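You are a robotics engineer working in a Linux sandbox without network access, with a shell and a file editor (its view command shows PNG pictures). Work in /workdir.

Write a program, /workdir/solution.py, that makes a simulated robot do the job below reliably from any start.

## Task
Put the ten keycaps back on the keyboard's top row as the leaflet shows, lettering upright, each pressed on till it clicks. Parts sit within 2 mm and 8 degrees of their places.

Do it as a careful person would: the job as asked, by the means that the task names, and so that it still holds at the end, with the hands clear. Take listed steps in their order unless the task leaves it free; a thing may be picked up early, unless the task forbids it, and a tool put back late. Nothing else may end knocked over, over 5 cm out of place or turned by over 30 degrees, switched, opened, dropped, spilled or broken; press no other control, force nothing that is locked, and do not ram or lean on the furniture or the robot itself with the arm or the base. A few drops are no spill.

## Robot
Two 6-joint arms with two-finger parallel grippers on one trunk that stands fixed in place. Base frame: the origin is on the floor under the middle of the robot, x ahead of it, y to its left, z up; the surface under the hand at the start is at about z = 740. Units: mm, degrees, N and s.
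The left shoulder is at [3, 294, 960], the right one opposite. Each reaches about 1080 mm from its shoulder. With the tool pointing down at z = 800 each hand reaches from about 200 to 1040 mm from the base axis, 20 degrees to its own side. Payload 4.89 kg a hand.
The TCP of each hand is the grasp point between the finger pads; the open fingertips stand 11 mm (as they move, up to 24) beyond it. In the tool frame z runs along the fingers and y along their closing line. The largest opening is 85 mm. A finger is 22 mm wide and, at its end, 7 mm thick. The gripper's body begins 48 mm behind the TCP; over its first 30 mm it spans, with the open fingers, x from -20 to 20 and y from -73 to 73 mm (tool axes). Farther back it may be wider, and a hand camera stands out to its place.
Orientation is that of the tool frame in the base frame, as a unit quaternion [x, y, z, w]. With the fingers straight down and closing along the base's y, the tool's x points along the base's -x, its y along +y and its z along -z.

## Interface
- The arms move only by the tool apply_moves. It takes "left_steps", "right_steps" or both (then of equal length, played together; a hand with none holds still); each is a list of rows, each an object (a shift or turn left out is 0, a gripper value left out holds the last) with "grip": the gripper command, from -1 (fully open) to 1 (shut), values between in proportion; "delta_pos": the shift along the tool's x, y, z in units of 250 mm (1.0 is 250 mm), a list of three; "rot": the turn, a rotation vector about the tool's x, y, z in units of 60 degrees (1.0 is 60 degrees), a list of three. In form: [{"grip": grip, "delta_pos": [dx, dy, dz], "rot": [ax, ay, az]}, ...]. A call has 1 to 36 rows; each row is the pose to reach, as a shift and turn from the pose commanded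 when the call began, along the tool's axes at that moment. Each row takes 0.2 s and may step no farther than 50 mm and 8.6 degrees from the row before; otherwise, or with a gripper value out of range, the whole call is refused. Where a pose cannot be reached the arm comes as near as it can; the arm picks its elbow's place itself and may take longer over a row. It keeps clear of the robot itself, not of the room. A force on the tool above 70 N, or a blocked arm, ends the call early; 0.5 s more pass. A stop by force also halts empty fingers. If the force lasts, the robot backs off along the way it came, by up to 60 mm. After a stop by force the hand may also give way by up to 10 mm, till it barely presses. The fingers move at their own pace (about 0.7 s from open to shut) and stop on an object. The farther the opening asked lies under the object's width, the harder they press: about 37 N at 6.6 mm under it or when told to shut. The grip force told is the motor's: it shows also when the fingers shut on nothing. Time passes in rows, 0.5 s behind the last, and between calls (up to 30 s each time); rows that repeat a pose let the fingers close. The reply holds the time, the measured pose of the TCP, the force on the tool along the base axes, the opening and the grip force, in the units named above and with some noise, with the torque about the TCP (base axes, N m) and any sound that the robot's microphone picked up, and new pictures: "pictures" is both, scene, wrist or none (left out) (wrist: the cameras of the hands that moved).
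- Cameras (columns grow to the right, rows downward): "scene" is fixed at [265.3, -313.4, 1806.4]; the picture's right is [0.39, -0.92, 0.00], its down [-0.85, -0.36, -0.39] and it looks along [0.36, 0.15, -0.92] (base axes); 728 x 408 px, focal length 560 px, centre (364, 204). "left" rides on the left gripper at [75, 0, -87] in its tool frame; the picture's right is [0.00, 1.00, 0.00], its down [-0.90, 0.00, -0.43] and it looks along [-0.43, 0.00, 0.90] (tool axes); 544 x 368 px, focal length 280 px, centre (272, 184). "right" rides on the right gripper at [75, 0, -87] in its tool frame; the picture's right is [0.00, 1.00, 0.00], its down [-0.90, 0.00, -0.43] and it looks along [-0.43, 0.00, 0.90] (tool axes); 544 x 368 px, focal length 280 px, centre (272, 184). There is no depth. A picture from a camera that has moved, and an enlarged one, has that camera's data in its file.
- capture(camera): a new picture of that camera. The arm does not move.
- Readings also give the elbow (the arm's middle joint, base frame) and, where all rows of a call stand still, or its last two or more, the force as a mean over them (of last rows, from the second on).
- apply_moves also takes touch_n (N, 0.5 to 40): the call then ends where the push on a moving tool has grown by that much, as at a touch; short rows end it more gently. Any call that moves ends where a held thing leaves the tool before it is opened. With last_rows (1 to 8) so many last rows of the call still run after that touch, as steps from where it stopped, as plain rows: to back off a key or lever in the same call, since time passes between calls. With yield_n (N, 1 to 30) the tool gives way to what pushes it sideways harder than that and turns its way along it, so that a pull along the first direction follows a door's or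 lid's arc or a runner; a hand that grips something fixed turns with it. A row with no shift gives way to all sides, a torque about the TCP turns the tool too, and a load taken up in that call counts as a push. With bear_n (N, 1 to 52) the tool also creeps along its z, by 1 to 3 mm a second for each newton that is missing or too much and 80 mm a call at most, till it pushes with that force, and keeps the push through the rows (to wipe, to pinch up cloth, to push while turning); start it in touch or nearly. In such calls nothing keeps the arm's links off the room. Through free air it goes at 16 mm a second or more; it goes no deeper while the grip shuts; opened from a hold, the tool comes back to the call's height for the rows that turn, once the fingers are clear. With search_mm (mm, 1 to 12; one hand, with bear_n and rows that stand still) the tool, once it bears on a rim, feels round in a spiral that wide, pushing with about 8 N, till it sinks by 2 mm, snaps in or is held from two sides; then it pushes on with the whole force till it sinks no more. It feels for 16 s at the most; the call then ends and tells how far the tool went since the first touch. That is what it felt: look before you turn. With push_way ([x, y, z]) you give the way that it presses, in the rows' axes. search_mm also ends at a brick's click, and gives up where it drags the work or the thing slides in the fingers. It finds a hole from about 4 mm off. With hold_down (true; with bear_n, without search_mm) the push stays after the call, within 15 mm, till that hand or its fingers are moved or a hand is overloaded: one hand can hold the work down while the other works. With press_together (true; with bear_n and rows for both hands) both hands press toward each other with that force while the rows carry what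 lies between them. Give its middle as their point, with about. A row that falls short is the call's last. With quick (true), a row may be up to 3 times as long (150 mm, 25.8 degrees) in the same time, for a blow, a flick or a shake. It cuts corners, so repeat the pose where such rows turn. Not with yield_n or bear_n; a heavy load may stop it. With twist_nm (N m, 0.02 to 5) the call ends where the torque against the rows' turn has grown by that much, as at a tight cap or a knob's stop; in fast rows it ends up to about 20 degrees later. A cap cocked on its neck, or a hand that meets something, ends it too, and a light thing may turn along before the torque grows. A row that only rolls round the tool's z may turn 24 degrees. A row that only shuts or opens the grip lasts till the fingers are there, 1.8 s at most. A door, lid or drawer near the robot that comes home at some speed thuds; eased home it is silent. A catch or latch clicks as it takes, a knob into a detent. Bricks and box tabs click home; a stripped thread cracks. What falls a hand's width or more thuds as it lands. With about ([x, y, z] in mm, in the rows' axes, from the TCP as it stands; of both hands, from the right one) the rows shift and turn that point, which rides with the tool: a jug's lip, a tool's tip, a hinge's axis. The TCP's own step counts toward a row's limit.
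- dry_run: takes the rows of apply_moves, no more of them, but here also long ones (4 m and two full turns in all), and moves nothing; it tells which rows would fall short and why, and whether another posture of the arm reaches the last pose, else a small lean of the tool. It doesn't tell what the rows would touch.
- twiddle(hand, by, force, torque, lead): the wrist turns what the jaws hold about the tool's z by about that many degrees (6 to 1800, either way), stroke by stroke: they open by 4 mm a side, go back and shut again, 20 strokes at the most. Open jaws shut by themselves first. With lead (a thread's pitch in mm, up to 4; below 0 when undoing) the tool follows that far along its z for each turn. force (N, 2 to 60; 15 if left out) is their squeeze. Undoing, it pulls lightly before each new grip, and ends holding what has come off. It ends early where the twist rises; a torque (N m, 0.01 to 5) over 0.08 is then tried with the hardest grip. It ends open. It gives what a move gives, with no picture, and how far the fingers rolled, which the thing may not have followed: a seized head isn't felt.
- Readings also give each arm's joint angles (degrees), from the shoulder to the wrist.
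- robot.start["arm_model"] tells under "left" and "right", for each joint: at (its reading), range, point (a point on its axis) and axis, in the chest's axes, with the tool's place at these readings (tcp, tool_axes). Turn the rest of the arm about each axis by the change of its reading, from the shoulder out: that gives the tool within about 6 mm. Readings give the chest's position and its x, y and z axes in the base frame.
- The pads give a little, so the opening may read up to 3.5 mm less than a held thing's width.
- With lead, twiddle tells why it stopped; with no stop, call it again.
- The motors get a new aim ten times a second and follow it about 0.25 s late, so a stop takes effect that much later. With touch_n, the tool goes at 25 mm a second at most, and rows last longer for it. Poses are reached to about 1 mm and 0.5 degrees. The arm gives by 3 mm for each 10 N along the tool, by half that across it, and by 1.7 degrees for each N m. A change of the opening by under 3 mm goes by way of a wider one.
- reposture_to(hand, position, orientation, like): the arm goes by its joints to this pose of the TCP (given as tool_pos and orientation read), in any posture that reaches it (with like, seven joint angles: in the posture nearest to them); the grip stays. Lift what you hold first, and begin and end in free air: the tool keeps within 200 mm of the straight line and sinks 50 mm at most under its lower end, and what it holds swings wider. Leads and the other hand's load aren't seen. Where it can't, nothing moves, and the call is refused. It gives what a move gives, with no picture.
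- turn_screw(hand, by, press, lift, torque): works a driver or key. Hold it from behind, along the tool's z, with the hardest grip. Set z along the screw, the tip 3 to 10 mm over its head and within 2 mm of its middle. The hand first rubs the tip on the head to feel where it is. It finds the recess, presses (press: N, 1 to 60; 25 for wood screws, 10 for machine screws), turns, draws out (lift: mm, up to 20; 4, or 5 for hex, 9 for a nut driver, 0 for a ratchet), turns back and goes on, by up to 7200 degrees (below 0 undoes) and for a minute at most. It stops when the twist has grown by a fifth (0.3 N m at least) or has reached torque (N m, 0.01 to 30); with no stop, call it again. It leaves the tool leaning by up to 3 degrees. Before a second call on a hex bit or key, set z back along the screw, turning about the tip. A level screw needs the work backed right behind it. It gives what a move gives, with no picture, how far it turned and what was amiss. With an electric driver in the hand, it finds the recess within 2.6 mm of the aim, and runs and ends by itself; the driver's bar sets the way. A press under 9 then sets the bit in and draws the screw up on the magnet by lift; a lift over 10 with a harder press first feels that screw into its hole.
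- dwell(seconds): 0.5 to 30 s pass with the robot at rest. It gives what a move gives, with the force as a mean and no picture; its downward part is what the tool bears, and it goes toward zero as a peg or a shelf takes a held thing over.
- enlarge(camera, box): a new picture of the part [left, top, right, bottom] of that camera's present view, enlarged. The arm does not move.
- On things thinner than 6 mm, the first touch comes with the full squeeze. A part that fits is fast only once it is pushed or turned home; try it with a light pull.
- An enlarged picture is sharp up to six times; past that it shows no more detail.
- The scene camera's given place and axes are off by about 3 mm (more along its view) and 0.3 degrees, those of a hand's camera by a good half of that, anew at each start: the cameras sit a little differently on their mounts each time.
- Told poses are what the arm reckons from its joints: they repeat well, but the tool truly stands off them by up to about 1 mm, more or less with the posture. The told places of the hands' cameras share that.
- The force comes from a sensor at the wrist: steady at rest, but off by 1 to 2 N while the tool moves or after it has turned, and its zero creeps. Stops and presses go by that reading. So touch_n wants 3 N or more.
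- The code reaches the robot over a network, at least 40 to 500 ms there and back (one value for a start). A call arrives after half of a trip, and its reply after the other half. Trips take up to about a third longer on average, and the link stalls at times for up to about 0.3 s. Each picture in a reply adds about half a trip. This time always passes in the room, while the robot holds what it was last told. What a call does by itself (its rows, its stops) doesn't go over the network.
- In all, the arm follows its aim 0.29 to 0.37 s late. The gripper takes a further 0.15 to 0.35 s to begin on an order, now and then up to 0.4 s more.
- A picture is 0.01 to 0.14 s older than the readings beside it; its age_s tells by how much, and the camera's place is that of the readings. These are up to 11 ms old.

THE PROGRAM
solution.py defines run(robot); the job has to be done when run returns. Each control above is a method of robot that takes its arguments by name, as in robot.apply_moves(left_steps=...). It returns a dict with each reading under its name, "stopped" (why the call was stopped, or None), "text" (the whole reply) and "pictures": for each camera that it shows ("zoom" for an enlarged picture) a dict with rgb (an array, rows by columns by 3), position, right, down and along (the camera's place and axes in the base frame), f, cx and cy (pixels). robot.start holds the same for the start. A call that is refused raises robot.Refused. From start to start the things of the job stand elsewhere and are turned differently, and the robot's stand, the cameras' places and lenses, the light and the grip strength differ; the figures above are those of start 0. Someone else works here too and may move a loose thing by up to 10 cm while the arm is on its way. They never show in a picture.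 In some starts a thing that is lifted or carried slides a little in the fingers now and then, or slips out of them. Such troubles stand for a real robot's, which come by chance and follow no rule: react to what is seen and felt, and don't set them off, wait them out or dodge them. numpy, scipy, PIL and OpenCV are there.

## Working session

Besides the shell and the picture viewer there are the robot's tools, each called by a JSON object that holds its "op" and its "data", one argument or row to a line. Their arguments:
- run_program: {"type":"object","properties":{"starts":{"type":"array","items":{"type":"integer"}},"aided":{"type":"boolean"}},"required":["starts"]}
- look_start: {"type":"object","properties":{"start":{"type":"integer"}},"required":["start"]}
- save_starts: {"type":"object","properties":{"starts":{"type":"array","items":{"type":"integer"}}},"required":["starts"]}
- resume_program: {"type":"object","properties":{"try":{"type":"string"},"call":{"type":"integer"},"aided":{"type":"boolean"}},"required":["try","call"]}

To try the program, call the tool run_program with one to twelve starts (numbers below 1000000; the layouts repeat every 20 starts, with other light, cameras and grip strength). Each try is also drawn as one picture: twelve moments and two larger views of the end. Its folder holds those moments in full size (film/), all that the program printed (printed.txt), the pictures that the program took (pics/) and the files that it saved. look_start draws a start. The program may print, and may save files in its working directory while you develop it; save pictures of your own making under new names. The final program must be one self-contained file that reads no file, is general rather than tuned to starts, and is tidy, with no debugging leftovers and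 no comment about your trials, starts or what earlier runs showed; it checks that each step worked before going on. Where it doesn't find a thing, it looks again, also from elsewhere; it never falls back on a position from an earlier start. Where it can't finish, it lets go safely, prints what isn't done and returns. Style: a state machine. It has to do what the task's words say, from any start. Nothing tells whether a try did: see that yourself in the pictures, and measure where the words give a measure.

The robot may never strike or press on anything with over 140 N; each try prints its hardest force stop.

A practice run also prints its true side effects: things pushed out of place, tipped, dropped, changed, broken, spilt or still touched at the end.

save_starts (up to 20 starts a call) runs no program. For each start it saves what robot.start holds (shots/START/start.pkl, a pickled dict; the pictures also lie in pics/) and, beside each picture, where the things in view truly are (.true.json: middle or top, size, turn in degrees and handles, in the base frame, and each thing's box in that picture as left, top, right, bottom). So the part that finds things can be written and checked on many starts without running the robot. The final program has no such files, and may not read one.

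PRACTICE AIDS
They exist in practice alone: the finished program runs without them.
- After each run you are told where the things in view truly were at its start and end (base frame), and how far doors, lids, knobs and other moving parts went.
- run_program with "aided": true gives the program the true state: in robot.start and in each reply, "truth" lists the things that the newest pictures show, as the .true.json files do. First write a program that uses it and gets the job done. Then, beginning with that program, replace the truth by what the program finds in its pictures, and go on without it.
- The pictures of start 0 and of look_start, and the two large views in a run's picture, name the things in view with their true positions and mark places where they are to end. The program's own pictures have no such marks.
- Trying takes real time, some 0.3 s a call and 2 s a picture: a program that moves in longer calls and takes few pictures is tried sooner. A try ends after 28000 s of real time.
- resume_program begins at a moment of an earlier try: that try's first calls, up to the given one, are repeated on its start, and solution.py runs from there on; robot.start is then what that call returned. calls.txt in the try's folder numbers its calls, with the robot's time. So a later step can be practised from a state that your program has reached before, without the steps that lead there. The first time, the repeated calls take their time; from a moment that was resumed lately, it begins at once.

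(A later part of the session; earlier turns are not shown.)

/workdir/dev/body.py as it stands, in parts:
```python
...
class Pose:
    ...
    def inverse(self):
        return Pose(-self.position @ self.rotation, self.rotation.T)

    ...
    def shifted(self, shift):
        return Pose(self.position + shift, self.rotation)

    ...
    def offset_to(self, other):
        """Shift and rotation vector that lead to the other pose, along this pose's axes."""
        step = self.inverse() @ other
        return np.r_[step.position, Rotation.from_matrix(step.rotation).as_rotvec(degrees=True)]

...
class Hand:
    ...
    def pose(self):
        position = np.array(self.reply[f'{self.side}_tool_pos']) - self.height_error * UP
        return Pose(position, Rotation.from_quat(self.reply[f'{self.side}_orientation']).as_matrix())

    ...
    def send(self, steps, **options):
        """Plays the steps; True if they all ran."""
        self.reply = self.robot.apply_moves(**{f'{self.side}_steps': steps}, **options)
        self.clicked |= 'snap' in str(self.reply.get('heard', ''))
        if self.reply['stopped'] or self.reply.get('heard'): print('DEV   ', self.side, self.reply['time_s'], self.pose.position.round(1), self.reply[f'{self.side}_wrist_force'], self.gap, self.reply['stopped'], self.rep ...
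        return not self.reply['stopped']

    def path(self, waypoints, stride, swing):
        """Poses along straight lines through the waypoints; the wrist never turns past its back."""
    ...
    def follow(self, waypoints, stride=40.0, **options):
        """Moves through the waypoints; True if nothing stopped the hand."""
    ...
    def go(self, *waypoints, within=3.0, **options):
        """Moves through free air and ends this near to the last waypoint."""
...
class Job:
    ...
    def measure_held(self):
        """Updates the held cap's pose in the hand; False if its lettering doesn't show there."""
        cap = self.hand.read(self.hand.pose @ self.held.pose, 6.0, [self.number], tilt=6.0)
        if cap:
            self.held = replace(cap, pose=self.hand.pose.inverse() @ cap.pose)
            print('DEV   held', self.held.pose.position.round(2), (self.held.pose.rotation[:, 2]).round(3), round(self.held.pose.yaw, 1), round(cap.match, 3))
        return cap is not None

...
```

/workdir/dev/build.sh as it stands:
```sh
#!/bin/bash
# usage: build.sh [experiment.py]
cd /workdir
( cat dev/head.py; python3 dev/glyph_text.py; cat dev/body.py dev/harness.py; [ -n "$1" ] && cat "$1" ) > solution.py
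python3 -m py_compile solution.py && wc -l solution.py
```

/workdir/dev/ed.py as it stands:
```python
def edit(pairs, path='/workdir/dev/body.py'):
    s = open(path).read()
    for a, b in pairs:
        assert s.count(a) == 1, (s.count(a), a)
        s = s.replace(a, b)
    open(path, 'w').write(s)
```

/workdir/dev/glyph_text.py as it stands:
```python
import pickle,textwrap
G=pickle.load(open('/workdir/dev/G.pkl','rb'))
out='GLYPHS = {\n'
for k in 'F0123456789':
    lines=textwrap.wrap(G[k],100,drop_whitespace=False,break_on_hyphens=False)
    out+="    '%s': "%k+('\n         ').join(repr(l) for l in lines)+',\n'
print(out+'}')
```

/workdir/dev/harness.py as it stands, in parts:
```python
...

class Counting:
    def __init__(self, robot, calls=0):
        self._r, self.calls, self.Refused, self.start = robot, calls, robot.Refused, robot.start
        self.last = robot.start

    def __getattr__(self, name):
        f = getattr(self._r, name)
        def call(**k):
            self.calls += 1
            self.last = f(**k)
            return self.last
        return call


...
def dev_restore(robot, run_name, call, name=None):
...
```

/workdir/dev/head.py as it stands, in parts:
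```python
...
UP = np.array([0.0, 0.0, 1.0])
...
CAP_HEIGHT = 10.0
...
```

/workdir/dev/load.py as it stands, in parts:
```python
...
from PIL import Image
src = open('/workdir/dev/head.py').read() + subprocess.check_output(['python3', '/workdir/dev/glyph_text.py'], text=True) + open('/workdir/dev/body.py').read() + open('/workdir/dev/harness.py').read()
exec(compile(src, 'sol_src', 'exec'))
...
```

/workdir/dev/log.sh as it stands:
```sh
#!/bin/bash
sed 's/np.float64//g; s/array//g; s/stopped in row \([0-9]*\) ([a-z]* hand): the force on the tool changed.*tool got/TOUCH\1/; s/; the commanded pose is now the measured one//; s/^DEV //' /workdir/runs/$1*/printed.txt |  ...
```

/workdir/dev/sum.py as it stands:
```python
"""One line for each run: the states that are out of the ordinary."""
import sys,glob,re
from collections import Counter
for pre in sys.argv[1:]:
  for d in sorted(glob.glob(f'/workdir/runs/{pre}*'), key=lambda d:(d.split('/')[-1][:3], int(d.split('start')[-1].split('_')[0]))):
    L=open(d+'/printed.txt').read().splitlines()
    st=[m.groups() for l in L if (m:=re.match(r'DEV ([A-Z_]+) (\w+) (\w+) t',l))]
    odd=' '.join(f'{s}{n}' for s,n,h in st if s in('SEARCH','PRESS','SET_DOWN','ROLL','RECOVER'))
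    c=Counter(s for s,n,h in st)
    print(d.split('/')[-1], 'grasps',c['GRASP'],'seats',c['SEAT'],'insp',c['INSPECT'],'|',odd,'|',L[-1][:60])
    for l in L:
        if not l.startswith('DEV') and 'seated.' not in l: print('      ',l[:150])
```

{"op": "run_program", "data": {
  "starts": [2,3,9,13]
}}

```text
start 2: the program ran to its end; ended at 788 s after 393 calls; force stops 0; side effects: none; picture: runs/019_start2/film.png
truly, at the start (base frame, mm): function one keycap middle [482.0, -35.0, 745.0], turned 171.0 degrees; function two keycap middle [778.0, -436.0, 745.0], turned 84.0 degrees; function three keycap middle [538.0, -379.0, 749.0], turned 55.0 degrees; function four keycap middle [738.0, -203.0, 745.0], turned 99.0 degrees; function five keycap middle [835.0, -356.0, 745.0], turned 67.0 degrees; function six keycap middle [409.0, -40.0, 745.0], turned -177.0 degrees; function seven keycap middle [737.0, -40.0, 745.0], turned -62.0 degrees; function eight keycap middle [730.0, -328.0, 745.0], turned -53.0 degrees; function nine keycap middle [745.0, -103.0, 745.0], turned 34.0 degrees; function ten keycap middle [849.0, 192.0, 745.0], turned 157.0 degrees; black keycap tray middle [615.0, 157.0, 744.0], turned -90.0 degrees; grey keycap tray middle [584.0, -393.0, 744.0], turned -99.0 degrees; metal keyboard middle [630.0, -115.0, 755.0], turned -90.0 degrees; leaflet middle [886.0, -95.0, 873.0], turned -91.0 degrees
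truly, at the end (base frame, mm): function one keycap middle [682.0, -20.0, 765.0], turned -90.0 degrees; function two keycap middle [682.0, -39.0, 765.0], turned -90.0 degrees; function three keycap middle [682.0, -58.0, 765.0], turned -90.0 degrees; function four keycap middle [682.0, -77.0, 765.0], turned -90.0 degrees; function five keycap middle [682.0, -105.0, 765.0], turned -90.0 degrees; function six keycap middle [682.0, -124.0, 765.0], turned -90.0 degrees; function seven keycap middle [682.0, -144.0, 765.0], turned -90.0 degrees; function eight keycap middle [682.0, -163.0, 765.0], turned -90.0 degrees; function ten keycap middle [683.0, -210.0, 765.0], turned -90.0 degrees; grey keycap tray middle [584.0, -393.0, 744.0], turned -99.0 degrees; metal keyboard middle [629.0, -115.0, 755.0], turned -90.0 degrees; black keycap tray middle [615.0, 157.0, 744.0], turned -90.0 degrees
.25 -1.02 15.58] [ 0.011 -0.016 -1.   ] 0.0 0.997
DEV   neighbour 4 [ 0.64 -0.15 -0.81  0.01 -0.13 -0.07]
DEV SEAT 2 right t None call 339
DEV   held [-3.94 -0.86 15.61] [ 0.01  -0.016 -1.   ] -0.1 0.997
DEV    right 698.1 [682.7 -35.3 785. ] [-0.5, -0.2, 1.1] 17.5 stopped in row 20 (right hand): the force on the tool changed by as much as was asked; the commanded pose now lies on the row's line, as far along as the tool got snap
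DEV   pushed [-0.49 -0.27  0.17  0.08  0.09  0.17] True False
DEV VERIFY 2 right t 702.1 call 347
DEV   verify [-0.79 -0.19  0.26  0.06 -0.11  0.15] True
F2 is seated.
DEV CHOOSE 2 right t None call 348
DEV   grasps [(-9, 0, 0.2), (-9, 0, 1.2), (-9, 0, 2.8), (-99, 0, 2.9), (81, 0, 3.8), (-99, 0, 3.9)]
DEV APPROACH 1 left t None call 350
DEV   cap (1, array([482.4, -34.8, 748.7]), 171.2, 1.1, 0.998, 18.0, array([-0.7, -0.9, -1.6,  0.8,  0.8, -0.1]))
DEV   grasps [(-9, 0, 0.4), (-9, 0, 1.4), (-9, 0, 3.0), (-99, 0, 3.5), (81, 0, 4.4), (-99, 0, 4.5)]
DEV GRASP 1 left t None call 353
DEV   depth 7.9 tip [487.1 -35.2 741. ] -8 0 [-0.2, -0.3, 0.4]
DEV   gap 17.5 31.8 [-0.4, 0.1, 0.7]
DEV CARRY 1 left t 729.5 call 360
DEV   skim [22, 22, 22, 27, 35, 43, 43, 43, 43, 43, 43, 43, 43, 43, 43, 43, 43, 43, 43]
DEV   held [ 4.38  0.35 15.22] [ 0.005  0.006 -1.   ] 179.1 0.998
DEV   neighbour 2 [-0.41 -0.19  0.04 -0.02  0.08 -0.04]
DEV SEAT 1 left t None call 364
DEV   held [ 4.35  0.62 15.42] [ 0.009  0.008 -1.   ] 179.1 0.997
DEV    left 750.5 [682.2 -14.8 785.2] [0.3, 0.2, 0.4] 17.5 stopped in row 19 (left hand): the force on the tool changed by as much as was asked; the commanded pose now lies on the row's line, as far along as the tool got snap
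DEV   pushed [-0.15 -0.31 -0.21  0.53 -0.04  0.01] True False
DEV VERIFY 1 left t 754.8 call 372
DEV   verify [-0.36 -0.45 -0.31 -0.02  0.49 -0.04] True
F1 is seated.
DEV CHOOSE 1 left t None call 373
DEV INSPECT 1 left t None call 373
DEV   drift [-0.06  0.73  0.12]
DEV   inspect 1 [ 0.6 -0.2  0.1 -0.9  0.5  0.2]
DEV   inspect 2 [ 0.6  0.  -0.1 -0.5 -0.1  0.1]
DEV   inspect 3 [ 0.7 -0.1  0.2 -0.4 -0.4 -0.1]
DEV   inspect 4 [ 0.9 -0.   0.1 -0.3 -0.6 -0.2]
DEV   inspect 5 [ 0.  -0.2  0.2 -0.3  0.4  0. ]
DEV   inspect 6 [-0.  -0.1  0.3 -0.5 -0.2 -0.1]
DEV   inspect 7 [-0.   0.   0.1 -0.4 -0.1  0.3]
DEV   inspect 8 [ 0.1  0.3 -0.2  0.  -0.1 -0.3]
DEV   inspect 9 [-0.3 -0.1  0.3 -0.4  0.3  0.2]
DEV   inspect 10 [-0.3  0.2 -0.1  0.3  0.6  0.1]
DEV FINISH 1 right t None call 392
All ten keycaps are seated.

start 3: the program ran to its end; ended at 905 s after 580 calls; force stops 0; side effects: none; picture: runs/019_start3/film.png
truly, at the start (base frame, mm): function one keycap middle [524.0, 296.0, 749.0], turned 109.0 degrees; function two keycap middle [516.0, 102.0, 745.0], turned 78.0 degrees; function three keycap middle [758.0, -328.0, 745.0], turned 178.0 degrees; function four keycap middle [482.0, -317.0, 745.0], turned -37.0 degrees; function five keycap middle [781.0, -275.0, 745.0], turned 18.0 degrees; function six keycap middle [688.0, 118.0, 745.0], turned 87.0 degrees; function seven keycap middle [452.0, 204.0, 749.0], turned 27.0 degrees; function eight keycap middle [523.0, -140.0, 745.0], turned -64.0 degrees; function nine keycap middle [419.0, -114.0, 745.0], turned -165.0 degrees; function ten keycap middle [504.0, -18.0, 745.0], turned 120.0 degrees; black keycap tray middle [533.0, 239.0, 744.0], turned -109.0 degrees; grey keycap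 tray middle [615.0, -337.0, 744.0], turned -90.0 degrees; metal keyboard middle [630.0, -65.0, 755.0], turned -90.0 degrees; leaflet middle [891.0, 18.0, 873.0], turned -95.0 degrees
truly, at the end (base frame, mm): function one keycap middle [681.0, 30.0, 765.0], turned -90.0 degrees; function two keycap middle [681.0, 11.0, 765.0], turned -90.0 degrees; function three keycap middle [681.0, -8.0, 765.0], turned -89.0 degrees; function four keycap middle [681.0, -27.0, 765.0], turned -89.0 degrees; function five keycap middle [681.0, -55.0, 765.0], turned -90.0 degrees; function six keycap middle [681.0, -74.0, 765.0], turned -90.0 degrees; function seven keycap middle [681.0, -93.0, 765.0], turned -90.0 degrees; function eight keycap middle [681.0, -112.0, 765.0], turned -89.0 degrees; function nine keycap middle [681.0, -141.0, 765.0], turned -90.0 degrees; function ten keycap middle [681.0, -160.0, 765.0], turned -90.0 degrees; black keycap tray middle [533.0, 239.0, 744.0], turned -109.0 degrees; grey keycap tray middle [615.0, -337.0, 744.0], turned -90.0 degrees; metal keyboard middle [628.0, -65.0, 755.0], turned -90.0 degrees
  ] -0.2 0.998
DEV   neighbour 4 [ 1.75 -0.86 -0.58  0.11  0.24  0.38]
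DEV SEAT 2 left t None call 528
DEV   held [-4.14 -0.43 14.8 ] [-0.003  0.003 -1.   ] -0.2 0.998
DEV    left 845.1 [681.8  14.1 785.2] [-2.2, 1.7, 1.3] 17.5 stopped in row 18 (left hand): the force on the tool changed by as much as was asked; the commanded pose now lies on the row's line, as far along as the tool got snap
DEV   pushed [-0.24 -0.1   0.98 -0.18  0.15  0.11] True False
DEV VERIFY 2 left t 848.6 call 536
DEV   verify [-0.55 -0.42  0.24  0.06  0.2   0.23] True
F2 is seated.
DEV CHOOSE 2 left t None call 537
DEV   grasps [(-71, 0, 1.0), (-71, 0, 1.6), (-71, 0, 2.5), (19, 0, 4.2), (19, 0, 5.2), (-71, 0, 8.5)]
DEV APPROACH 1 left t None call 538
DEV   cap (1, array([523.9, 296.2, 752.6]), 108.6, 0.8, 0.997, 18.0, array([-2.1, -1.5,  0.3, -0.2,  2.3, -0.2]))
DEV   grasps [(-71, 0, 0.7), (-71, 0, 1.3), (-71, 0, 2.2), (-71, 0, 3.2), (19, 0, 3.7), (19, 0, 4.7)]
DEV GRASP 1 left t None call 541
DEV   depth 8.1 tip [525.  290.6 744.7] -71 0 [0.2, -0.6, 0.1]
DEV   gap 17.5 20.1 [0.4, 0.0, 0.1]
DEV CARRY 1 left t 863.0 call 546
DEV   skim [21, 21, 21, 21, 21, 21, 21, 21, 21, 21, 21, 21, 21, 21, 26, 34, 42, 42, 42, 42, 42, 42, 42, 43, 43, 42, 42, 42]
DEV   held [ 4.31  0.13 15.28] [ 0.001 -0.003 -1.   ] 179.9 0.998
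DEV   neighbour 2 [-0.61 -1.03 -0.17  0.05 -0.03  0.24]
DEV SEAT 1 left t None call 551
DEV   held [ 4.72  0.27 14.84] [-0.004 -0.003 -1.   ] 179.9 0.998
DEV    left 881.4 [681.4  35.4 785.2] [-1.9, -2.2, 1.9] 17.5 stopped in row 18 (left hand): the force on the tool changed by as much as was asked; the commanded pose now lies on the row's line, as far along as the tool got snap
DEV   pushed [ 0.37 -0.07  0.5   0.    0.09  0.16] True False
DEV VERIFY 1 left t 884.9 call 559
DEV   verify [-0.32 -1.2  -0.17 -0.36  0.36  0.5 ] True
F1 is seated.
DEV CHOOSE 1 left t None call 560
DEV INSPECT 1 left t None call 560
DEV   drift [-1.91  0.13  0.14]
DEV   inspect 1 [ 0.   0.   0.4 -1.3  0.5  0.6]
DEV   inspect 2 [-0.1  0.4 -0.1 -0.7  0.   0.4]
DEV   inspect 3 [-0.2  0.2  0.3 -0.7 -0.1  0.7]
DEV   inspect 4 [ 0.   0.5  0.  -0.7 -0.4  0.6]
DEV   inspect 5 [ 0.4  0.1  0.2 -0.4  0.5  0.3]
DEV   inspect 6 [ 0.4 -0.1  0.2 -0.7 -0.   0.3]
DEV   inspect 7 [ 0.3 -0.1  0.1 -0.8  0.1  0. ]
DEV   inspect 8 [ 0.4  0.1 -0.4 -0.1 -0.   0.5]
DEV   inspect 9 [-0.2 -0.   0.5 -0.5  0.5  0.3]
DEV   inspect 10 [-0.  -0.1  0.1  0.3  0.7  0.2]
DEV FINISH 1 right t None call 579
All ten keycaps are seated.

start 9: the program ran to its end; ended at 664 s after 386 calls; force stops 0; side effects: none; picture: runs/019_start9/film.png
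truly, at the start (base frame, mm): function one keycap middle [591.0, 396.0, 745.0], turned 40.0 degrees; function two keycap middle [719.0, -8.0, 745.0], turned 35.0 degrees; function three keycap middle [418.0, -138.0, 745.0], turned 62.0 degrees; function four keycap middle [697.0, -259.0, 745.0], turned 55.0 degrees; function five keycap middle [408.0, -289.0, 745.0], turned 14.0 degrees; function six keycap middle [677.0, 102.0, 745.0], turned -148.0 degrees; function seven keycap middle [577.0, 305.0, 749.0], turned 9.0 degrees; function eight keycap middle [430.0, 42.0, 745.0], turned -41.0 degrees; function nine keycap middle [711.0, -63.0, 745.0], turned 124.0 degrees; function ten keycap middle [400.0, -13.0, 745.0], turned 16.0 degrees; black keycap tray middle [565.0, 257.0, 744.0], turned -90.0 degrees; grey keycap tray middle [565.0, -287.0, 744.0], turned -90.0 degrees; latte mug middle [890.0, -425.0, 807.0], turned -60.0 degrees; calculator middle [870.0, 405.0, 750.0], turned -78.0 degrees; leaflet middle [861.0, -56.0, 873.0], turned -92.0 degrees; metal keyboard middle [580.0, -15.0, 755.0], turned -90.0 degrees
truly, at the end (base frame, mm): function one keycap middle [632.0, 80.0, 765.0], turned -90.0 degrees; function two keycap middle [632.0, 61.0, 765.0], turned -90.0 degrees; function three keycap middle [632.0, 42.0, 765.0], turned -90.0 degrees; function four keycap middle [632.0, 23.0, 765.0], turned -90.0 degrees; function five keycap middle [632.0, -5.0, 765.0], turned -90.0 degrees; function six keycap middle [632.0, -24.0, 765.0], turned -90.0 degrees; function seven keycap middle [632.0, -43.0, 765.0], turned -90.0 degrees; function eight keycap middle [633.0, -62.0, 765.0], turned -90.0 degrees; function nine keycap middle [633.0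, -91.0, 765.0], turned -90.0 degrees; function ten keycap middle [633.0, -110.0, 765.0], turned -90.0 degrees; grey keycap tray middle [565.0, -287.0, 744.0], turned -90.0 degrees; black keycap tray middle [565.0, 257.0, 744.0], turned -90.0 degrees; metal keyboard middle [579.0, -15.0, 755.0], turned -90.0 degrees
.004 -0.01  -1.   ] -0.1 0.996
DEV   neighbour 4 [ 0.91 -0.   -0.56  0.02  0.1   0.01]
DEV SEAT 2 right t None call 333
DEV   held [-4.93  0.77 14.75] [ 0.007 -0.008 -1.   ] -0.1 0.996
DEV    right 589.7 [632.8  64.7 785.1] [0.7, 0.7, 0.5] 17.7 stopped in row 19 (right hand): the force on the tool changed by as much as was asked; the commanded pose now lies on the row's line, as far along as the tool got snap
DEV   pushed [-0.43  0.11  0.88  0.03 -0.16  0.2 ] True False
DEV VERIFY 2 right t 593.2 call 341
DEV   verify [-0.49  0.14 -0.04 -0.02 -0.12  0.13] True
F2 is seated.
DEV CHOOSE 2 right t None call 342
DEV   grasps [(39, 0, 0.4), (39, 0, 1.4), (-51, 0, 2.9), (129, 0, 3.2), (-51, 0, 3.9), (129, 0, 4.2)]
DEV APPROACH 1 left t None call 344
DEV   cap (1, array([591.6, 395.4, 748.6]), 39.6, 1.1, 0.998, 18.0, array([ 0.7,  0. , -0.8,  0.5, -0.4,  0.2]))
DEV   grasps [(40, 0, 0.7), (40, 0, 1.7), (40, 0, 3.3), (130, 0, 3.7), (-50, 0, 4.5), (130, 0, 4.7)]
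DEV GRASP 1 left t None call 347
DEV   depth 7.8 tip [588.2 392.5 741. ] 40 0 [0.1, -0.9, 0.4]
DEV   gap 17.3 41.7 [-0.4, -1.2, 0.6]
DEV CARRY 1 left t 614.3 call 352
DEV   skim [22, 22, 22, 22, 22, 22, 22, 22, 22, 22, 22, 22, 22, 22, 27, 35, 43, 43, 43, 43, 43, 43, 43, 43, 43]
DEV   held [-5.31  0.36 15.44] [ 0.013 -0.007 -1.   ] -0.1 0.998
DEV   neighbour 3 [ 0.3  -0.22  0.17  0.01 -0.36 -0.03]
DEV SEAT 1 left t None call 357
DEV   held [-5.17  0.65 15.59] [ 0.012 -0.001 -1.   ] 0.0 0.998
DEV    left 634.6 [632.7  84.1 785.6] [0.0, -0.1, 0.4] 17.3 stopped in row 19 (left hand): the force on the tool changed by as much as was asked; the commanded pose now lies on the row's line, as far along as the tool got snap
DEV   pushed [ 0.03  0.06 -0.2  -0.32 -0.27  0.09] True False
DEV VERIFY 1 left t 638.5 call 365
DEV   verify [ 0.25 -0.7  -0.43 -0.13 -0.7   0.26] True
F1 is seated.
DEV CHOOSE 1 left t None call 366
DEV INSPECT 1 left t None call 366
DEV   drift [0.12 0.54 0.55]
DEV   inspect 1 [ 0.5 -0.8  0.8 -0.7  0.3  0.4]
DEV   inspect 2 [ 0.5 -0.3 -0.   0.  -0.1  0.2]
DEV   inspect 3 [ 0.5 -0.6  0.5 -0.2 -0.2  0. ]
DEV   inspect 4 [ 0.8 -0.4  0.3 -0.1 -0.5 -0. ]
DEV   inspect 5 [-0.  -0.   0.5 -0.8  0.2  0.2]
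DEV   inspect 6 [-0.1 -0.   0.7 -1.  -0.3  0.4]
DEV   inspect 7 [-0.1  0.2  0.6 -1.  -0.4 -0.1]
DEV   inspect 8 [ 0.   0.4  0.1 -0.4 -0.4  0.1]
DEV   inspect 9 [ 0.   0.   0.7 -0.8  0.3  0.2]
DEV   inspect 10 [-0.   0.2  0.4  0.1  0.4  0.4]
DEV FINISH 1 right t None call 385
All ten keycaps are seated.

start 13: the program ran to its end; ended at 595 s after 410 calls; force stops 0; side effects: none; picture: runs/019_start13/film.png
truly, at the start (base frame, mm): function one keycap middle [427.0, 152.0, 745.0], turned -140.0 degrees; function two keycap middle [692.0, -19.0, 745.0], turned 108.0 degrees; function three keycap middle [697.0, -112.0, 745.0], turned -14.0 degrees; function four keycap middle [715.0, -152.0, 745.0], turned -137.0 degrees; function five keycap middle [419.0, -97.0, 745.0], turned -19.0 degrees; function six keycap middle [424.0, 21.0, 745.0], turned 40.0 degrees; function seven keycap middle [477.0, 166.0, 745.0], turned 1.0 degrees; function eight keycap middle [565.0, -455.0, 745.0], turned 159.0 degrees; function nine keycap middle [642.0, -219.0, 749.0], turned -5.0 degrees; function ten keycap middle [668.0, 349.0, 749.0], turned 94.0 degrees; black keycap tray middle [651.0, 293.0, 744.0], turned -94.0 degrees; grey keycap tray middle [580.0, -286.0, 744.0], turned -96.0 degrees; calculator middle [870.0, 405.0, 750.0], turned -78.0 degrees; metal keyboard middle [580.0, -15.0, 755.0], turned -90.0 degrees
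truly, at the end (base frame, mm): function one keycap middle [631.0, 80.0, 765.0], turned -90.0 degrees; function two keycap middle [631.0, 61.0, 765.0], turned -90.0 degrees; function three keycap middle [631.0, 42.0, 765.0], turned -90.0 degrees; function four keycap middle [631.0, 23.0, 765.0], turned -90.0 degrees; function five keycap middle [631.0, -6.0, 765.0], turned -90.0 degrees; function six keycap middle [631.0, -25.0, 765.0], turned -90.0 degrees; function seven keycap middle [631.0, -44.0, 765.0], turned -90.0 degrees; function eight keycap middle [631.0, -63.0, 765.0], turned -90.0 degrees; function nine keycap middle [631.0, -91.0, 765.0], turned -90.0 degrees; function ten keycap middle [631.0, -110.0, 765.0], turned -90.0 degrees; grey keycap tray middle [580.0, -286.0, 744.0], turned -96.0 degrees; black keycap tray middle [651.0, 293.0, 744.0], turned -94.0 degrees; metal keyboard middle [578.0, -15.0, 755.0], turned -90.0 degrees
   held [-4.97 -0.19 16.18] [ 0.004 -0.001 -1.   ] 0.2 0.998
DEV   neighbour 4 [ 0.84 -1.04 -0.71 -0.08  0.21 -0.19]
DEV SEAT 2 right t None call 356
DEV   held [-5.23 -0.15 15.85] [ 0.004  0.001 -1.   ] 0.2 0.997
DEV    right 533.7 [632.3  66.5 786. ] [0.1, 0.3, 1.0] 17.5 stopped in row 19 (right hand): the force on the tool changed by as much as was asked; the commanded pose now lies on the row's line, as far along as the tool got snap
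DEV   pushed [-0.47  0.12  0.82  0.05  0.19  0.08] True False
DEV VERIFY 2 right t 536.9 call 364
DEV   verify [-0.68 -0.4   0.18 -0.16  0.2   0.23] True
F2 is seated.
DEV CHOOSE 2 right t None call 365
DEV   grasps [(39, 0, 1.0), (39, 0, 2.0), (39, 0, 3.6), (129, 0, 4.0), (-51, 0, 4.7), (129, 0, 5.0)]
DEV APPROACH 1 left t None call 367
DEV   cap (1, array([427.4, 153.6, 748.7]), -140.6, 1.1, 0.997, 18.0, array([-2. ,  0.5,  0.3,  0.9,  2.3,  0.1]))
DEV   grasps [(39, 0, 0.5), (39, 0, 1.5), (39, 0, 3.1), (129, 0, 3.6), (-51, 0, 4.4), (129, 0, 4.6)]
DEV GRASP 1 left t None call 370
DEV   depth 7.9 tip [431.6 156.8 741. ] 39 0 [0.1, -0.5, 0.1]
DEV   gap 17.1 20.5 [0.5, -0.3, 0.0]
DEV CARRY 1 left t 557.5 call 377
DEV   skim [21, 22, 27, 35, 43, 43, 43, 43, 43, 43, 43, 43, 43, 43, 43, 43]
DEV   held [ 5.03 -0.13 15.51] [ 0.009  0.013 -1.   ] -180.0 0.997
DEV   neighbour 2 [-0.13 -1.11  0.04 -0.03  0.28  0.16]
DEV SEAT 1 left t None call 381
DEV   held [ 4.97 -0.03 15.48] [ 0.011  0.011 -1.   ] 179.9 0.997
DEV    left 572.2 [631.7  86.6 785.7] [-0.4, 0.7, 1.1] 17.5 stopped in row 19 (left hand): the force on the tool changed by as much as was asked; the commanded pose now lies on the row's line, as far along as the tool got snap
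DEV   pushed [-0.53 -0.48  0.24  0.21  0.05 -0.18] True False
DEV VERIFY 1 left t 575.5 call 389
DEV   verify [-0.24 -0.83  0.04  0.05  0.82 -0.01] True
F1 is seated.
DEV CHOOSE 1 left t None call 390
DEV INSPECT 1 left t None call 390
DEV   drift [-1.42  0.42  0.4 ]
DEV   inspect 1 [ 0.7 -0.2  0.4 -1.1  0.5  0.2]
DEV   inspect 2 [ 0.6  0.1 -0.4 -0.7  0.   0.3]
DEV   inspect 3 [ 0.6 -0.1  0.1 -0.5 -0.1  0.1]
DEV   inspect 4 [ 0.9  0.1 -0.3 -0.7 -0.5 -0.2]
DEV   inspect 5 [-0.1 -0.3  0.6 -0.4  0.3  0.2]
DEV   inspect 6 [-0.  -0.3  0.5 -0.5 -0.2  0.1]
DEV   inspect 7 [-0.1 -0.3  0.4 -0.4 -0.3 -0. ]
DEV   inspect 8 [ 0.  -0.2  0.2 -0.1 -0.2  0.1]
DEV   inspect 9 [ 0.   0.1  0.9 -0.6  0.3  0.2]
DEV   inspect 10 [-0.1  0.3  0.4  0.3  0.6  0.4]
DEV FINISH 1 right t None call 409
All ten keycaps are seated.
```

```bash
cd /workdir && python3 - <<'E'
import sys; sys.path.insert(0,'/workdir/dev')
from ed import edit
edit([("class Counting:","""def print(*a):
    line = ' '.join(map(str, a))
    with open('dev.txt', 'a') as f: f.write(line + '\\n')
    if not line.startswith('DEV') and not line.endswith('is seated.'): builtins.print(line)


class Counting:""")], '/workdir/dev/harness.py')
E
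python3 dev/sum.py 019; for s in 3 13 9; do dev/log.sh 019_start$s | grep -E "neighb|pushed|TOUCH.*snap" | awk '/neighb/{printf "%s ", $0} /TOUCH/{printf "%s ", $0} /pushed/{print}' | sed 's/  */ /g' | cut -c1-190; echo; done
for f in runs/01[89]*; do cp $f/printed.txt $f/dev.txt; done; sed -i 's/printed.txt/dev.txt/' dev/log.sh dev/sum.py
```

```text
019_start2 grasps 11 seats 10 insp 1 | PRESS10 SEARCH8 | All ten keycaps are seated.
019_start3 grasps 20 seats 12 insp 1 | RECOVER10 SEARCH10 SET_DOWN10 ROLL10 RECOVER9 SET_DOWN9 SET_DOWN7 RECOVER4 SET_DOWN4 RECOVER4 SEARCH4 SET_DOWN4 ROLL4 ROLL4 | All ten keycaps are seated.
       CARRY was interrupted: stopped in row 11 (left hand): the held thing left the tool; the commanded pose is now the measured one
       F10 has slipped out of the fingers.
       SEAT was interrupted: the arm fell short
       SEAT was interrupted: the arm fell short
       SET_DOWN was interrupted: stopped in row 17 (right hand): the held thing left the tool; the commanded pose is now the measured one
       F4 has slipped out of the fingers.
019_start9 grasps 11 seats 11 insp 1 | RECOVER2 SET_DOWN2 | All ten keycaps are seated.
       SEAT was interrupted: the arm fell short
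019_start13 grasps 12 seats 11 insp 1 | SEARCH9 RECOVER2 SET_DOWN2 | All ten keycaps are seated.
       SEAT was interrupted: the arm fell short
 neighbour 12 [ 0.02 -1.15 0.26 0.22 0.05 0.03] right 267.0 [ 682.6 -155.6 786.9] [0.0, -0.1, 1.3] 17.3 TOUCH20 snap pushed [ 0.09 -0.33 0.13 -0.16 0. -0.24] True False
 neighbour 10 [-0.29 -0.42 0.15 0.13 -0.2 -0.3 ] neighbour 10 [-0.18 -0.32 -0.25 0.31 -0.02 -0.24] right 345.3 [ 682. -134.7 786. ] [0.0, 0.6, -0.1] 17.3 TOUCH21 snap pushed [-0.71 -0.34 -0.
 neighbour 10 [ 0.21 -1.47 0.24 0.01 0.17 -0.28] right 385.1 [ 682.6 -107.4 785.1] [0.2, -0.1, 0.7] 17.5 TOUCH21 snap pushed [ 0.49 0.02 -0.73 0.34 -0.26 0.46] True False
 neighbour 9 [ 1.36 -2.06 -0.47 0.19 -0.27 -0.2 ] right 476.8 [682.3 -88.3 786.2] [0.0, -0.3, 1.0] 17.3 TOUCH20 snap pushed [-0.42 0.27 -0.27 -0.02 0.13 -0.13] True False
 neighbour 8 [ 1.35 -1.13 0.02 0.12 0.21 0.13] left 517.0 [682.3 -70.8 786.8] [-0.1, 0.6, 0.3] 17.3 TOUCH20 snap pushed [-0.14 0.44 -0.02 0.31 -0.15 0. ] True False
 neighbour 7 [ 1.33 -1.84 -0.54 0.22 -0.33 -0.39] right 559.9 [682.2 -51.2 786. ] [0.2, -0.4, -0.2] 17.5 TOUCH20 snap pushed [ 0.1 -0.13 0.02 0.07 0.21 -0.26] True False
 neighbour 6 [ 1.22 -1.69 -0.72 0.34 -0.33 -0.08] neighbour 6 [ 1.5 -1.62 -0.66 0.34 -0.35 -0.04] right 763.0 [682.4 -23. 786.3] [0.5, -0.5, -0.1] 17.3 TOUCH18 snap pushed [ 0.07 0.03 -0.02 
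 neighbour 4 [ 0.24 -0.7 -0.57 -0.23 0.59 0.21] right 804.3 [681.9 -3.6 785.1] [1.0, -0.1, 2.1] 17.5 TOUCH21 snap pushed [-0.34 0.29 -0.46 0.16 0.06 0.26] True False
 neighbour 4 [ 1.75 -0.86 -0.58 0.11 0.24 0.38] left 845.1 [681.8 14.1 785.2] [-2.2, 1.7, 1.3] 17.5 TOUCH18 snap pushed [-0.24 -0.1 0.98 -0.18 0.15 0.11] True False
 neighbour 2 [-0.61 -1.03 -0.17 0.05 -0.03 0.24] left 881.4 [681.4 35.4 785.2] [-1.9, -2.2, 1.9] 17.5 TOUCH18 snap pushed [ 0.37 -0.07 0.5 0. 0.09 0.16] True False

 neighbour 11 [-0.44 0.57 0.74 0.1 0.37 0.09] left 149.7 [ 632.9 -106.7 786.8] [0.1, -0.4, 0.3] 17.1 TOUCH19 snap pushed [ 0.1 0.06 0.25 0.01 -0.05 0.23] True False
 neighbour 11 [-0.44 -0.2 0.41 -0.07 -0.01 -0.01] right 214.6 [633. -86.3 786.7] [-0.3, -0.3, 0.7] 17.1 TOUCH21 snap pushed [ 0.4 -0.05 -0.58 -0.45 -0.05 0. ] True False
 neighbour 9 [-0.6 -0.36 0.79 0.06 0.09 -0.05] right 254.4 [632.1 -58.4 786.7] [-0.1, 1.0, 1.6] 17.1 TOUCH20 snap pushed [ 0.07 -0.02 -0.45 0.13 0.14 0.11] True False
 neighbour 9 [ 0.62 -0.63 0.13 -0.19 0.03 -0.22] left 292.0 [632.3 -39.8 785.6] [-0.5, -0.4, 0.0] 17.1 TOUCH19 snap pushed [ 0.63 -0.04 -0.03 -0.02 -0.08 -0.16] True False
 neighbour 8 [ 0.96 -1.14 -0.05 -0.09 0.08 -0.22] left 329.2 [632.3 -21. 786.1] [-0.1, 0.0, 0.5] 17.1 TOUCH19 snap pushed [-0.23 0.49 0.27 -0.13 -0.22 -0.06] True False
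 neighbour 7 [ 0.35 -0.81 0.15 -0.13 0.17 -0.27] right 368.9 [632.1 -0.2 785.4] [-0.1, 0.8, 0.5] 17.5 TOUCH20 snap pushed [-0.14 0.1 -0.2 0.28 0.17 -0.2 ] True False
 neighbour 5 [-0.07 -0.91 0.46 0.11 0.49 -0.1 ] right 411.5 [632.2 29.1 785.2] [0.2, 0.0, 1.0] 17.5 TOUCH19 snap pushed [-0.57 0.17 -0.7 -0.21 -0.29 -0.13] True False
 neighbour 5 [ 0.67 -0.74 -0.3 -0.17 -0.14 -0.14] right 450.6 [632.5 46.4 786.9] [0.2, 0.3, 0.4] 17.1 TOUCH20 snap pushed [-0.19 0.22 0.24 0.33 -0.1 -0.03] True False
 neighbour 3 [-0.21 -0.95 0.48 -0.03 0.25 -0.07] neighbour 4 [ 0.84 -1.04 -0.71 -0.08 0.21 -0.19] right 533.7 [632.3 66.5 786. ] [0.1, 0.3, 1.0] 17.5 TOUCH19 snap pushed [-0.47 0.12 0.82 0.0
 neighbour 2 [-0.13 -1.11 0.04 -0.03 0.28 0.16] left 572.2 [631.7 86.6 785.7] [-0.4, 0.7, 1.1] 17.5 TOUCH19 snap pushed [-0.53 -0.48 0.24 0.21 0.05 -0.18] True False

 neighbour 12 [-0.35 0.85 0.64 -0.02 0.36 0.19] right 174.4 [ 636.5 -105.9 790.3] [0.2, -0.7, 1.8] 16.7 TOUCH19 snap pushed [ 0.11 -0.42 0.05 0.28 0.18 -0.16] True False
 neighbour 10 [-0.65 0.86 0.78 0.52 -0.5 -0. ] right 217.6 [632.7 -84.6 786.1] [0.3, 1.7, 0.8] 17.3 TOUCH20 snap pushed [-0.51 -0.71 -0.74 -0.35 -0.15 0.08] True False
 neighbour 10 [ 0.03 0.15 0.64 -0.19 -0.03 -0.04] left 263.5 [633.1 -60.1 788.6] [-0.1, -0.2, 1.7] 17.3 TOUCH19 snap pushed [ 0.15 -0.16 -0.36 0.16 -0.04 -0.07] True False
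 neighbour 9 [ 0.54 0.22 0.41 0.03 -0.38 -0.25] left 307.6 [633.1 -39.6 785.4] [0.7, -0.5, 0.5] 17.3 TOUCH21 snap pushed [ 0.13 0.31 -0.45 -0.03 -0.01 -0.27] True False
 neighbour 7 [-0.07 0.32 0.1 -0.1 0.62 -0.24] left 351.1 [632.9 -18.9 785.5] [-0.8, 0.6, 2.0] 17.7 TOUCH20 snap pushed [-0.07 -0.32 0.36 0.36 -0.09 0.36] True False
 neighbour 7 [ 0.55 0.54 -0.24 -0. -0.05 -0.14] right 398.9 [633.3 -1.8 786.3] [0.5, -0.4, 0.4] 17.3 TOUCH20 snap pushed [-0.14 0.17 0.62 -0.27 -0.05 0. ] True False
 neighbour 6 [ 0.63 0.61 -0.29 0.13 -0.07 0.34] right 448.9 [632.8 26.4 787.3] [-0.3, -0.3, 2.0] 17.3 TOUCH20 snap pushed [ 0.33 -0.43 0.03 0.12 0.16 -0.05] True False
 neighbour 5 [ 0.71 0.39 -0.2 -0.01 -0.03 -0.13] right 494.1 [633. 46.6 785.4] [0.0, 0.4, 0.6] 17.7 TOUCH20 snap pushed [-0.4 -0.02 0.72 -0.03 0.1 0.42] True False
 neighbour 4 [ 0.85 0.08 -0.76 -0.01 0.06 0.06] neighbour 4 [ 0.91 -0. -0.56 0.02 0.1 0.01] right 589.7 [632.8 64.7 785.1] [0.7, 0.7, 0.5] 17.7 TOUCH19 snap pushed [-0.43 0.11 0.88 0.03 -0.1
 neighbour 3 [ 0.3 -0.22 0.17 0.01 -0.36 -0.03] left 634.6 [632.7 84.1 785.6] [0.0, -0.1, 0.4] 17.3 TOUCH19 snap pushed [ 0.03 0.06 -0.2 -0.32 -0.27 0.09] True False
```

```bash
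cd /workdir && dev/log.sh 019_start9 | grep -B8 -A3 "fell short"; dev/log.sh 019_start13 | grep -B6 -A1 "fell short"; dev/log.sh 019_start3 | grep -B5 -A1 "fell short";  grep -nE "^(30[0-9]|31[0-5])[^0-9]" runs/019_start9/calls.txt | cut -c1-260
```

```text
  depth 7.7 tip [716.1 -10.8 740.5] 35 0 [-0.1, 0.3, 0.6]
  gap 17.7 41.9 [0.0, 0.1, 0.4]
CARRY 2 right t 518.4 call 301
  skim [26, 26, 34, 42, 43, 43, 43, 43, 43, 43, 43, 43, 43, 43, 43, 43, 43, 43, 43, 43, 43, 43, 43, 43, 43, 43, 43, 43, 43, 43, 43]
  held [-5.89  0.97 17.91] [ 0.016 -0.003 -1.   ] -0.3 0.997
  neighbour 4 [ 0.85  0.08 -0.76 -0.01  0.06  0.06]
SEAT 2 right t None call 306
  held [-5.45  0.55 17.61] [ 0.012 -0.004 -1.   ] -0.3 0.997
SEAT was interrupted: the arm fell short
RECOVER 2 right t 535.4 call 311
SET_DOWN 2 right t 537.1 call 312
  skim [44, 44, 44, 44, 44, 44, 44, 44, 44, 44, 44, 44, 36, 28, 23, 23, 23, 23]
CARRY 2 right t 468.9 call 325
  skim [27, 35, 43, 43, 43, 43, 43, 43, 43, 43, 43, 43, 43, 43, 43, 43, 43, 43, 43, 43, 43, 43, 43, 43, 43, 43, 43, 43, 43, 43, 43, 43, 43, 43, 43]
  held [ 2.99  0.32 16.28] [-0.002 -0.01  -1.   ] 179.8 0.995
  neighbour 3 [-0.21 -0.95  0.48 -0.03  0.25 -0.07]
SEAT 2 right t None call 330
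  held [ 2.8   0.38 16.27] [ 0.001 -0.01  -1.   ] 179.8 0.996
SEAT was interrupted: the arm fell short
RECOVER 2 right t 484.1 call 335
  skim [22, 22, 22, 22, 22, 27, 35, 43, 43, 43, 43, 43, 43, 43, 43, 43, 43, 43, 43]
  held [ 3.51  0.21 16.64] [ 0.012 -0.001 -1.   ] 179.8 0.984
  neighbour 10 [-0.29 -0.42  0.15  0.13 -0.2  -0.3 ]
SEAT 9 right t None call 208
  held [ 3.52  0.3  16.85] [ 0.017 -0.001 -1.   ] 179.9 0.984
SEAT was interrupted: the arm fell short
RECOVER 9 right t 297.7 call 213
--
  skim [22, 22, 22, 22, 22, 22, 28, 36, 44, 44, 44, 44, 44, 44, 44, 44, 44, 44, 44, 44, 44, 44, 44, 44, 44, 43, 43]
  held [-6.02 -1.4  16.95] [ 0.013 -0.016 -1.   ] -0.8 0.996
  neighbour 6 [ 1.22 -1.69 -0.72  0.34 -0.33 -0.08]
SEAT 4 right t None call 384
  held [-6.4  -1.24 16.62] [ 0.01  -0.015 -1.   ] -0.7 0.997
SEAT was interrupted: the arm fell short
RECOVER 4 right t 594.2 call 389
300:300 516.4 s apply_moves
301:301 518.4 s apply_moves
302:302 520.1 s apply_moves
303:303 525.3 s apply_moves
304:304 528.4 s apply_moves
305:305 528.7 s enlarge
306:306 529.2 s enlarge
307:307 530.9 s apply_moves
308:308 531.2 s enlarge
309:309 532.7 s apply_moves
310:310 534.0 s apply_moves
311:311 535.4 s apply_moves
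312:312 537.1 s apply_moves
313:313 538.6 s apply_moves
314:314 543.2 s apply_moves
315:315 548.3 s apply_moves
```

```bash
cd /workdir && cat > dev/x5.py <<'E'


def run(robot):
    job, state = dev_restore(robot, '019_start9', 306, 'SEAT')
    hand = job.hand
    over = job.target.shifted((CAP_HEIGHT + 3) * UP)
    goal = over @ job.held.pose.inverse()
    hand.go(goal, stride=5.0)
    builtins.print((hand.pose.position - goal.position).round(2), hand.pose.offset_to(goal)[3:].round(2))
    job.measure_held()
    goal = over @ job.held.pose.inverse()
    builtins.print('new', (hand.pose.position - goal.position).round(2), hand.pose.offset_to(goal)[3:].round(2))
    for i in range(8):
        hand.follow([goal])
        builtins.print((hand.pose.position - goal.position).round(2), hand.pose.offset_to(goal)[3:].round(2), hand.reply['right_joint angles'])
    builtins.print(hand.reply['text'])
    for i in range(3):
        hand.send([{}, {}])
        builtins.print('still', (hand.pose.position - goal.position).round(2), hand.pose.offset_to(goal)[3:].round(2))
    rng = np.random.default_rng(0)
    for i in range(8):
        g = goal.shifted(rng.uniform(-1, 1, 3) + 2 * UP); out = []
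        for k in range(4):
            hand.follow([g]); out.append((hand.pose.position - g.position).round(1).tolist())
        builtins.print(out)
E
dev/build.sh dev/x5.py
```

```text
1263 solution.py
```

{"op": "resume_program", "data": {
  "try": "019_start9",
  "call": 306
}}

```text
start 9: the program ran to its end; ended at 589 s after 45 calls; force stops 0; side effects: kb f2 is still touched; picture: runs/020_start9/film.png
truly, at the start (base frame, mm): function one keycap middle [591.0, 396.0, 745.0], turned 40.0 degrees; function two keycap middle [719.0, -8.0, 745.0], turned 35.0 degrees; function three keycap middle [418.0, -138.0, 745.0], turned 62.0 degrees; function four keycap middle [697.0, -259.0, 745.0], turned 55.0 degrees; function five keycap middle [408.0, -289.0, 745.0], turned 14.0 degrees; function six keycap middle [677.0, 102.0, 745.0], turned -148.0 degrees; function seven keycap middle [577.0, 305.0, 749.0], turned 9.0 degrees; function eight keycap middle [430.0, 42.0, 745.0], turned -41.0 degrees; function nine keycap middle [711.0, -63.0, 745.0], turned 124.0 degrees; function ten keycap middle [400.0, -13.0, 745.0], turned 16.0 degrees; black keycap tray middle [565.0, 257.0, 744.0], turned -90.0 degrees; grey keycap tray middle [565.0, -287.0, 744.0], turned -90.0 degrees; latte mug middle [890.0, -425.0, 807.0], turned -60.0 degrees; calculator middle [870.0, 405.0, 750.0], turned -78.0 degrees; leaflet middle [861.0, -56.0, 873.0], turned -92.0 degrees; metal keyboard middle [580.0, -15.0, 755.0], turned -90.0 degrees
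truly, at the end (base frame, mm): function one keycap middle [591.0, 396.0, 745.0], turned 40.0 degrees; function two keycap middle [632.0, 61.0, 780.0], turned -90.0 degrees; function three keycap middle [633.0, 42.0, 765.0], turned -90.0 degrees; function four keycap middle [633.0, 23.0, 765.0], turned -90.0 degrees; function five keycap middle [633.0, -5.0, 765.0], turned -90.0 degrees; function six keycap middle [633.0, -24.0, 765.0], turned -90.0 degrees; function seven keycap middle [633.0, -43.0, 765.0], turned -90.0 degrees; function eight keycap middle [633.0, -63.0, 765.0], turned -90.0 degrees; function nine keycap middle [633.0, -91.0, 765.0], turned -90.0 degrees; function ten keycap middle [633.0, -110.0, 765.0], turned -90.0 degrees; metal keyboard middle [580.0, -15.0, 755.0], turned -90.0 degrees; black keycap tray middle [565.0, 257.0, 744.0], turned -90.0 degrees; leaflet middle [861.0, -56.0, 873.0], turned -92.0 degrees; grey keycap tray middle [565.0, -287.0, 744.0], turned -90.0 degrees; calculator middle [870.0, 405.0, 750.0], turned -78.0 degrees
[ 0.25 -0.26  0.35] [-0.02  0.13  0.31]
new [ 0.13 -0.09  0.96] [ 0.11 -0.09  0.21]
[-0.07 -0.19  0.16] [-0.21  0.23 -0.36] [29.7, 46.5, 0.0, 76.1, 122.4, 89.3, 120.3]
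[-0.07 -0.19 -0.94] [ 0.19 -0.01  0.13] [29.7, 46.3, 0.0, 76.6, 123.3, 89.3, 119.8]
[0.13 0.31 0.66] [-0.3  -0.17  0.21] [29.6, 46.4, 0.0, 76.2, 122.5, 89.0, 119.7]
[-0.17  0.51 -0.34] [-0.3  -0.17  0.21] [29.7, 46.4, 0.0, 76.3, 122.7, 89.0, 119.8]
[ 0.23 -0.49 -0.14] [ 0.52 -0.02 -0.35] [29.8, 46.2, 0.0, 76.8, 123.5, 89.5, 120.3]
[-0.47  0.51 -0.44] [-0.14  0.31  0.21] [29.8, 46.5, 0.0, 76.1, 122.5, 89.5, 119.9]
[ 0.23 -0.79  0.76] [ 0.03 -0.18 -0.19] [29.6, 46.2, 0.0, 76.6, 123.1, 89.1, 120.1]
[ 0.63  0.81 -0.44] [ 0.03 -0.18 -0.19] [29.7, 46.4, 0.0, 76.4, 123.1, 89.2, 120.2]
time_s: 542.0
left_tool_pos: [421.1, 380.5, 1009.5]
left_orientation: [0.0, 1.0, -0.001, 0.002]
left_wrist_force: [0.0, -1.3, 0.1]
left_moment: [0.37, -0.02, -0.13]
left_finger_gap: 22.4
left_grasp_force: 0.1
left_joint angles: [-15.5, -19.1, 0.0, 125.5, 106.5, 89.9, -15.5]
left_elbow: [-71.9, 376.0, 1361.9]
right_tool_pos: [633.3, 65.7, 799.0]
right_orientation: [0.71, 0.704, 0.004, -0.007]
right_wrist_force: [0.8, 4.6, 0.3]
right_moment: [-0.71, 0.07, -0.1]
right_finger_gap: 17.3
right_grasp_force: 42.0
right_joint angles: [29.7, 46.4, 0.0, 76.4, 123.1, 89.2, 120.2]
right_elbow: [324.0, -261.0, 1252.9]
right joints allow a turn about the tool's z of: [50.0, -290.0]
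chest position: [0.0, -0.0, 960.0]
chest axes: [[1.0, 0.0, 0.0], [0.0, 1.0, 0.0], [0.0, 0.0, 1.0]]
still [ 0.63  0.71 -0.44] [ 0.03 -0.18 -0.19]
still [ 0.63  0.71 -0.44] [ 0.03 -0.18 -0.19]
still [ 0.63  0.71 -0.44] [ 0.03 -0.18 -0.19]
[[0.2, -0.0, -0.3], [0.3, -0.0, -0.3], [-0.7, -0.5, 0.8], [0.1, -0.3, -0.4]]
[[0.1, 0.6, 0.0], [-0.6, -0.3, 0.2], [0.1, 0.8, 0.1], [0.7, -0.4, 0.2]]
[[-0.4, -0.4, -0.1], [0.4, 0.3, -0.2], [-0.3, -0.6, -0.1], [0.2, 0.3, -0.1]]
[[-0.3, 0.1, 0.1], [-0.1, -0.0, 0.1], [-0.3, 0.1, 0.1], [-0.2, 0.1, 0.1]]
[[1.0, -0.2, -0.5], [-0.6, 0.4, 0.7], [0.0, -0.7, -0.5], [0.4, 0.6, -0.3]]
[[-0.3, 0.3, 0.1], [0.4, -0.8, -0.0], [-0.1, -0.0, 0.5], [-0.2, -0.1, 0.5]]
[[0.1, 0.2, -0.8], [0.1, -0.0, 0.3], [0.0, -0.1, 0.3], [0.2, -0.1, -0.7]]
[[-0.1, 0.5, 0.3], [-0.1, 0.4, 0.3], [-0.5, -0.6, -0.6], [0.5, -0.1, 0.4]]
```

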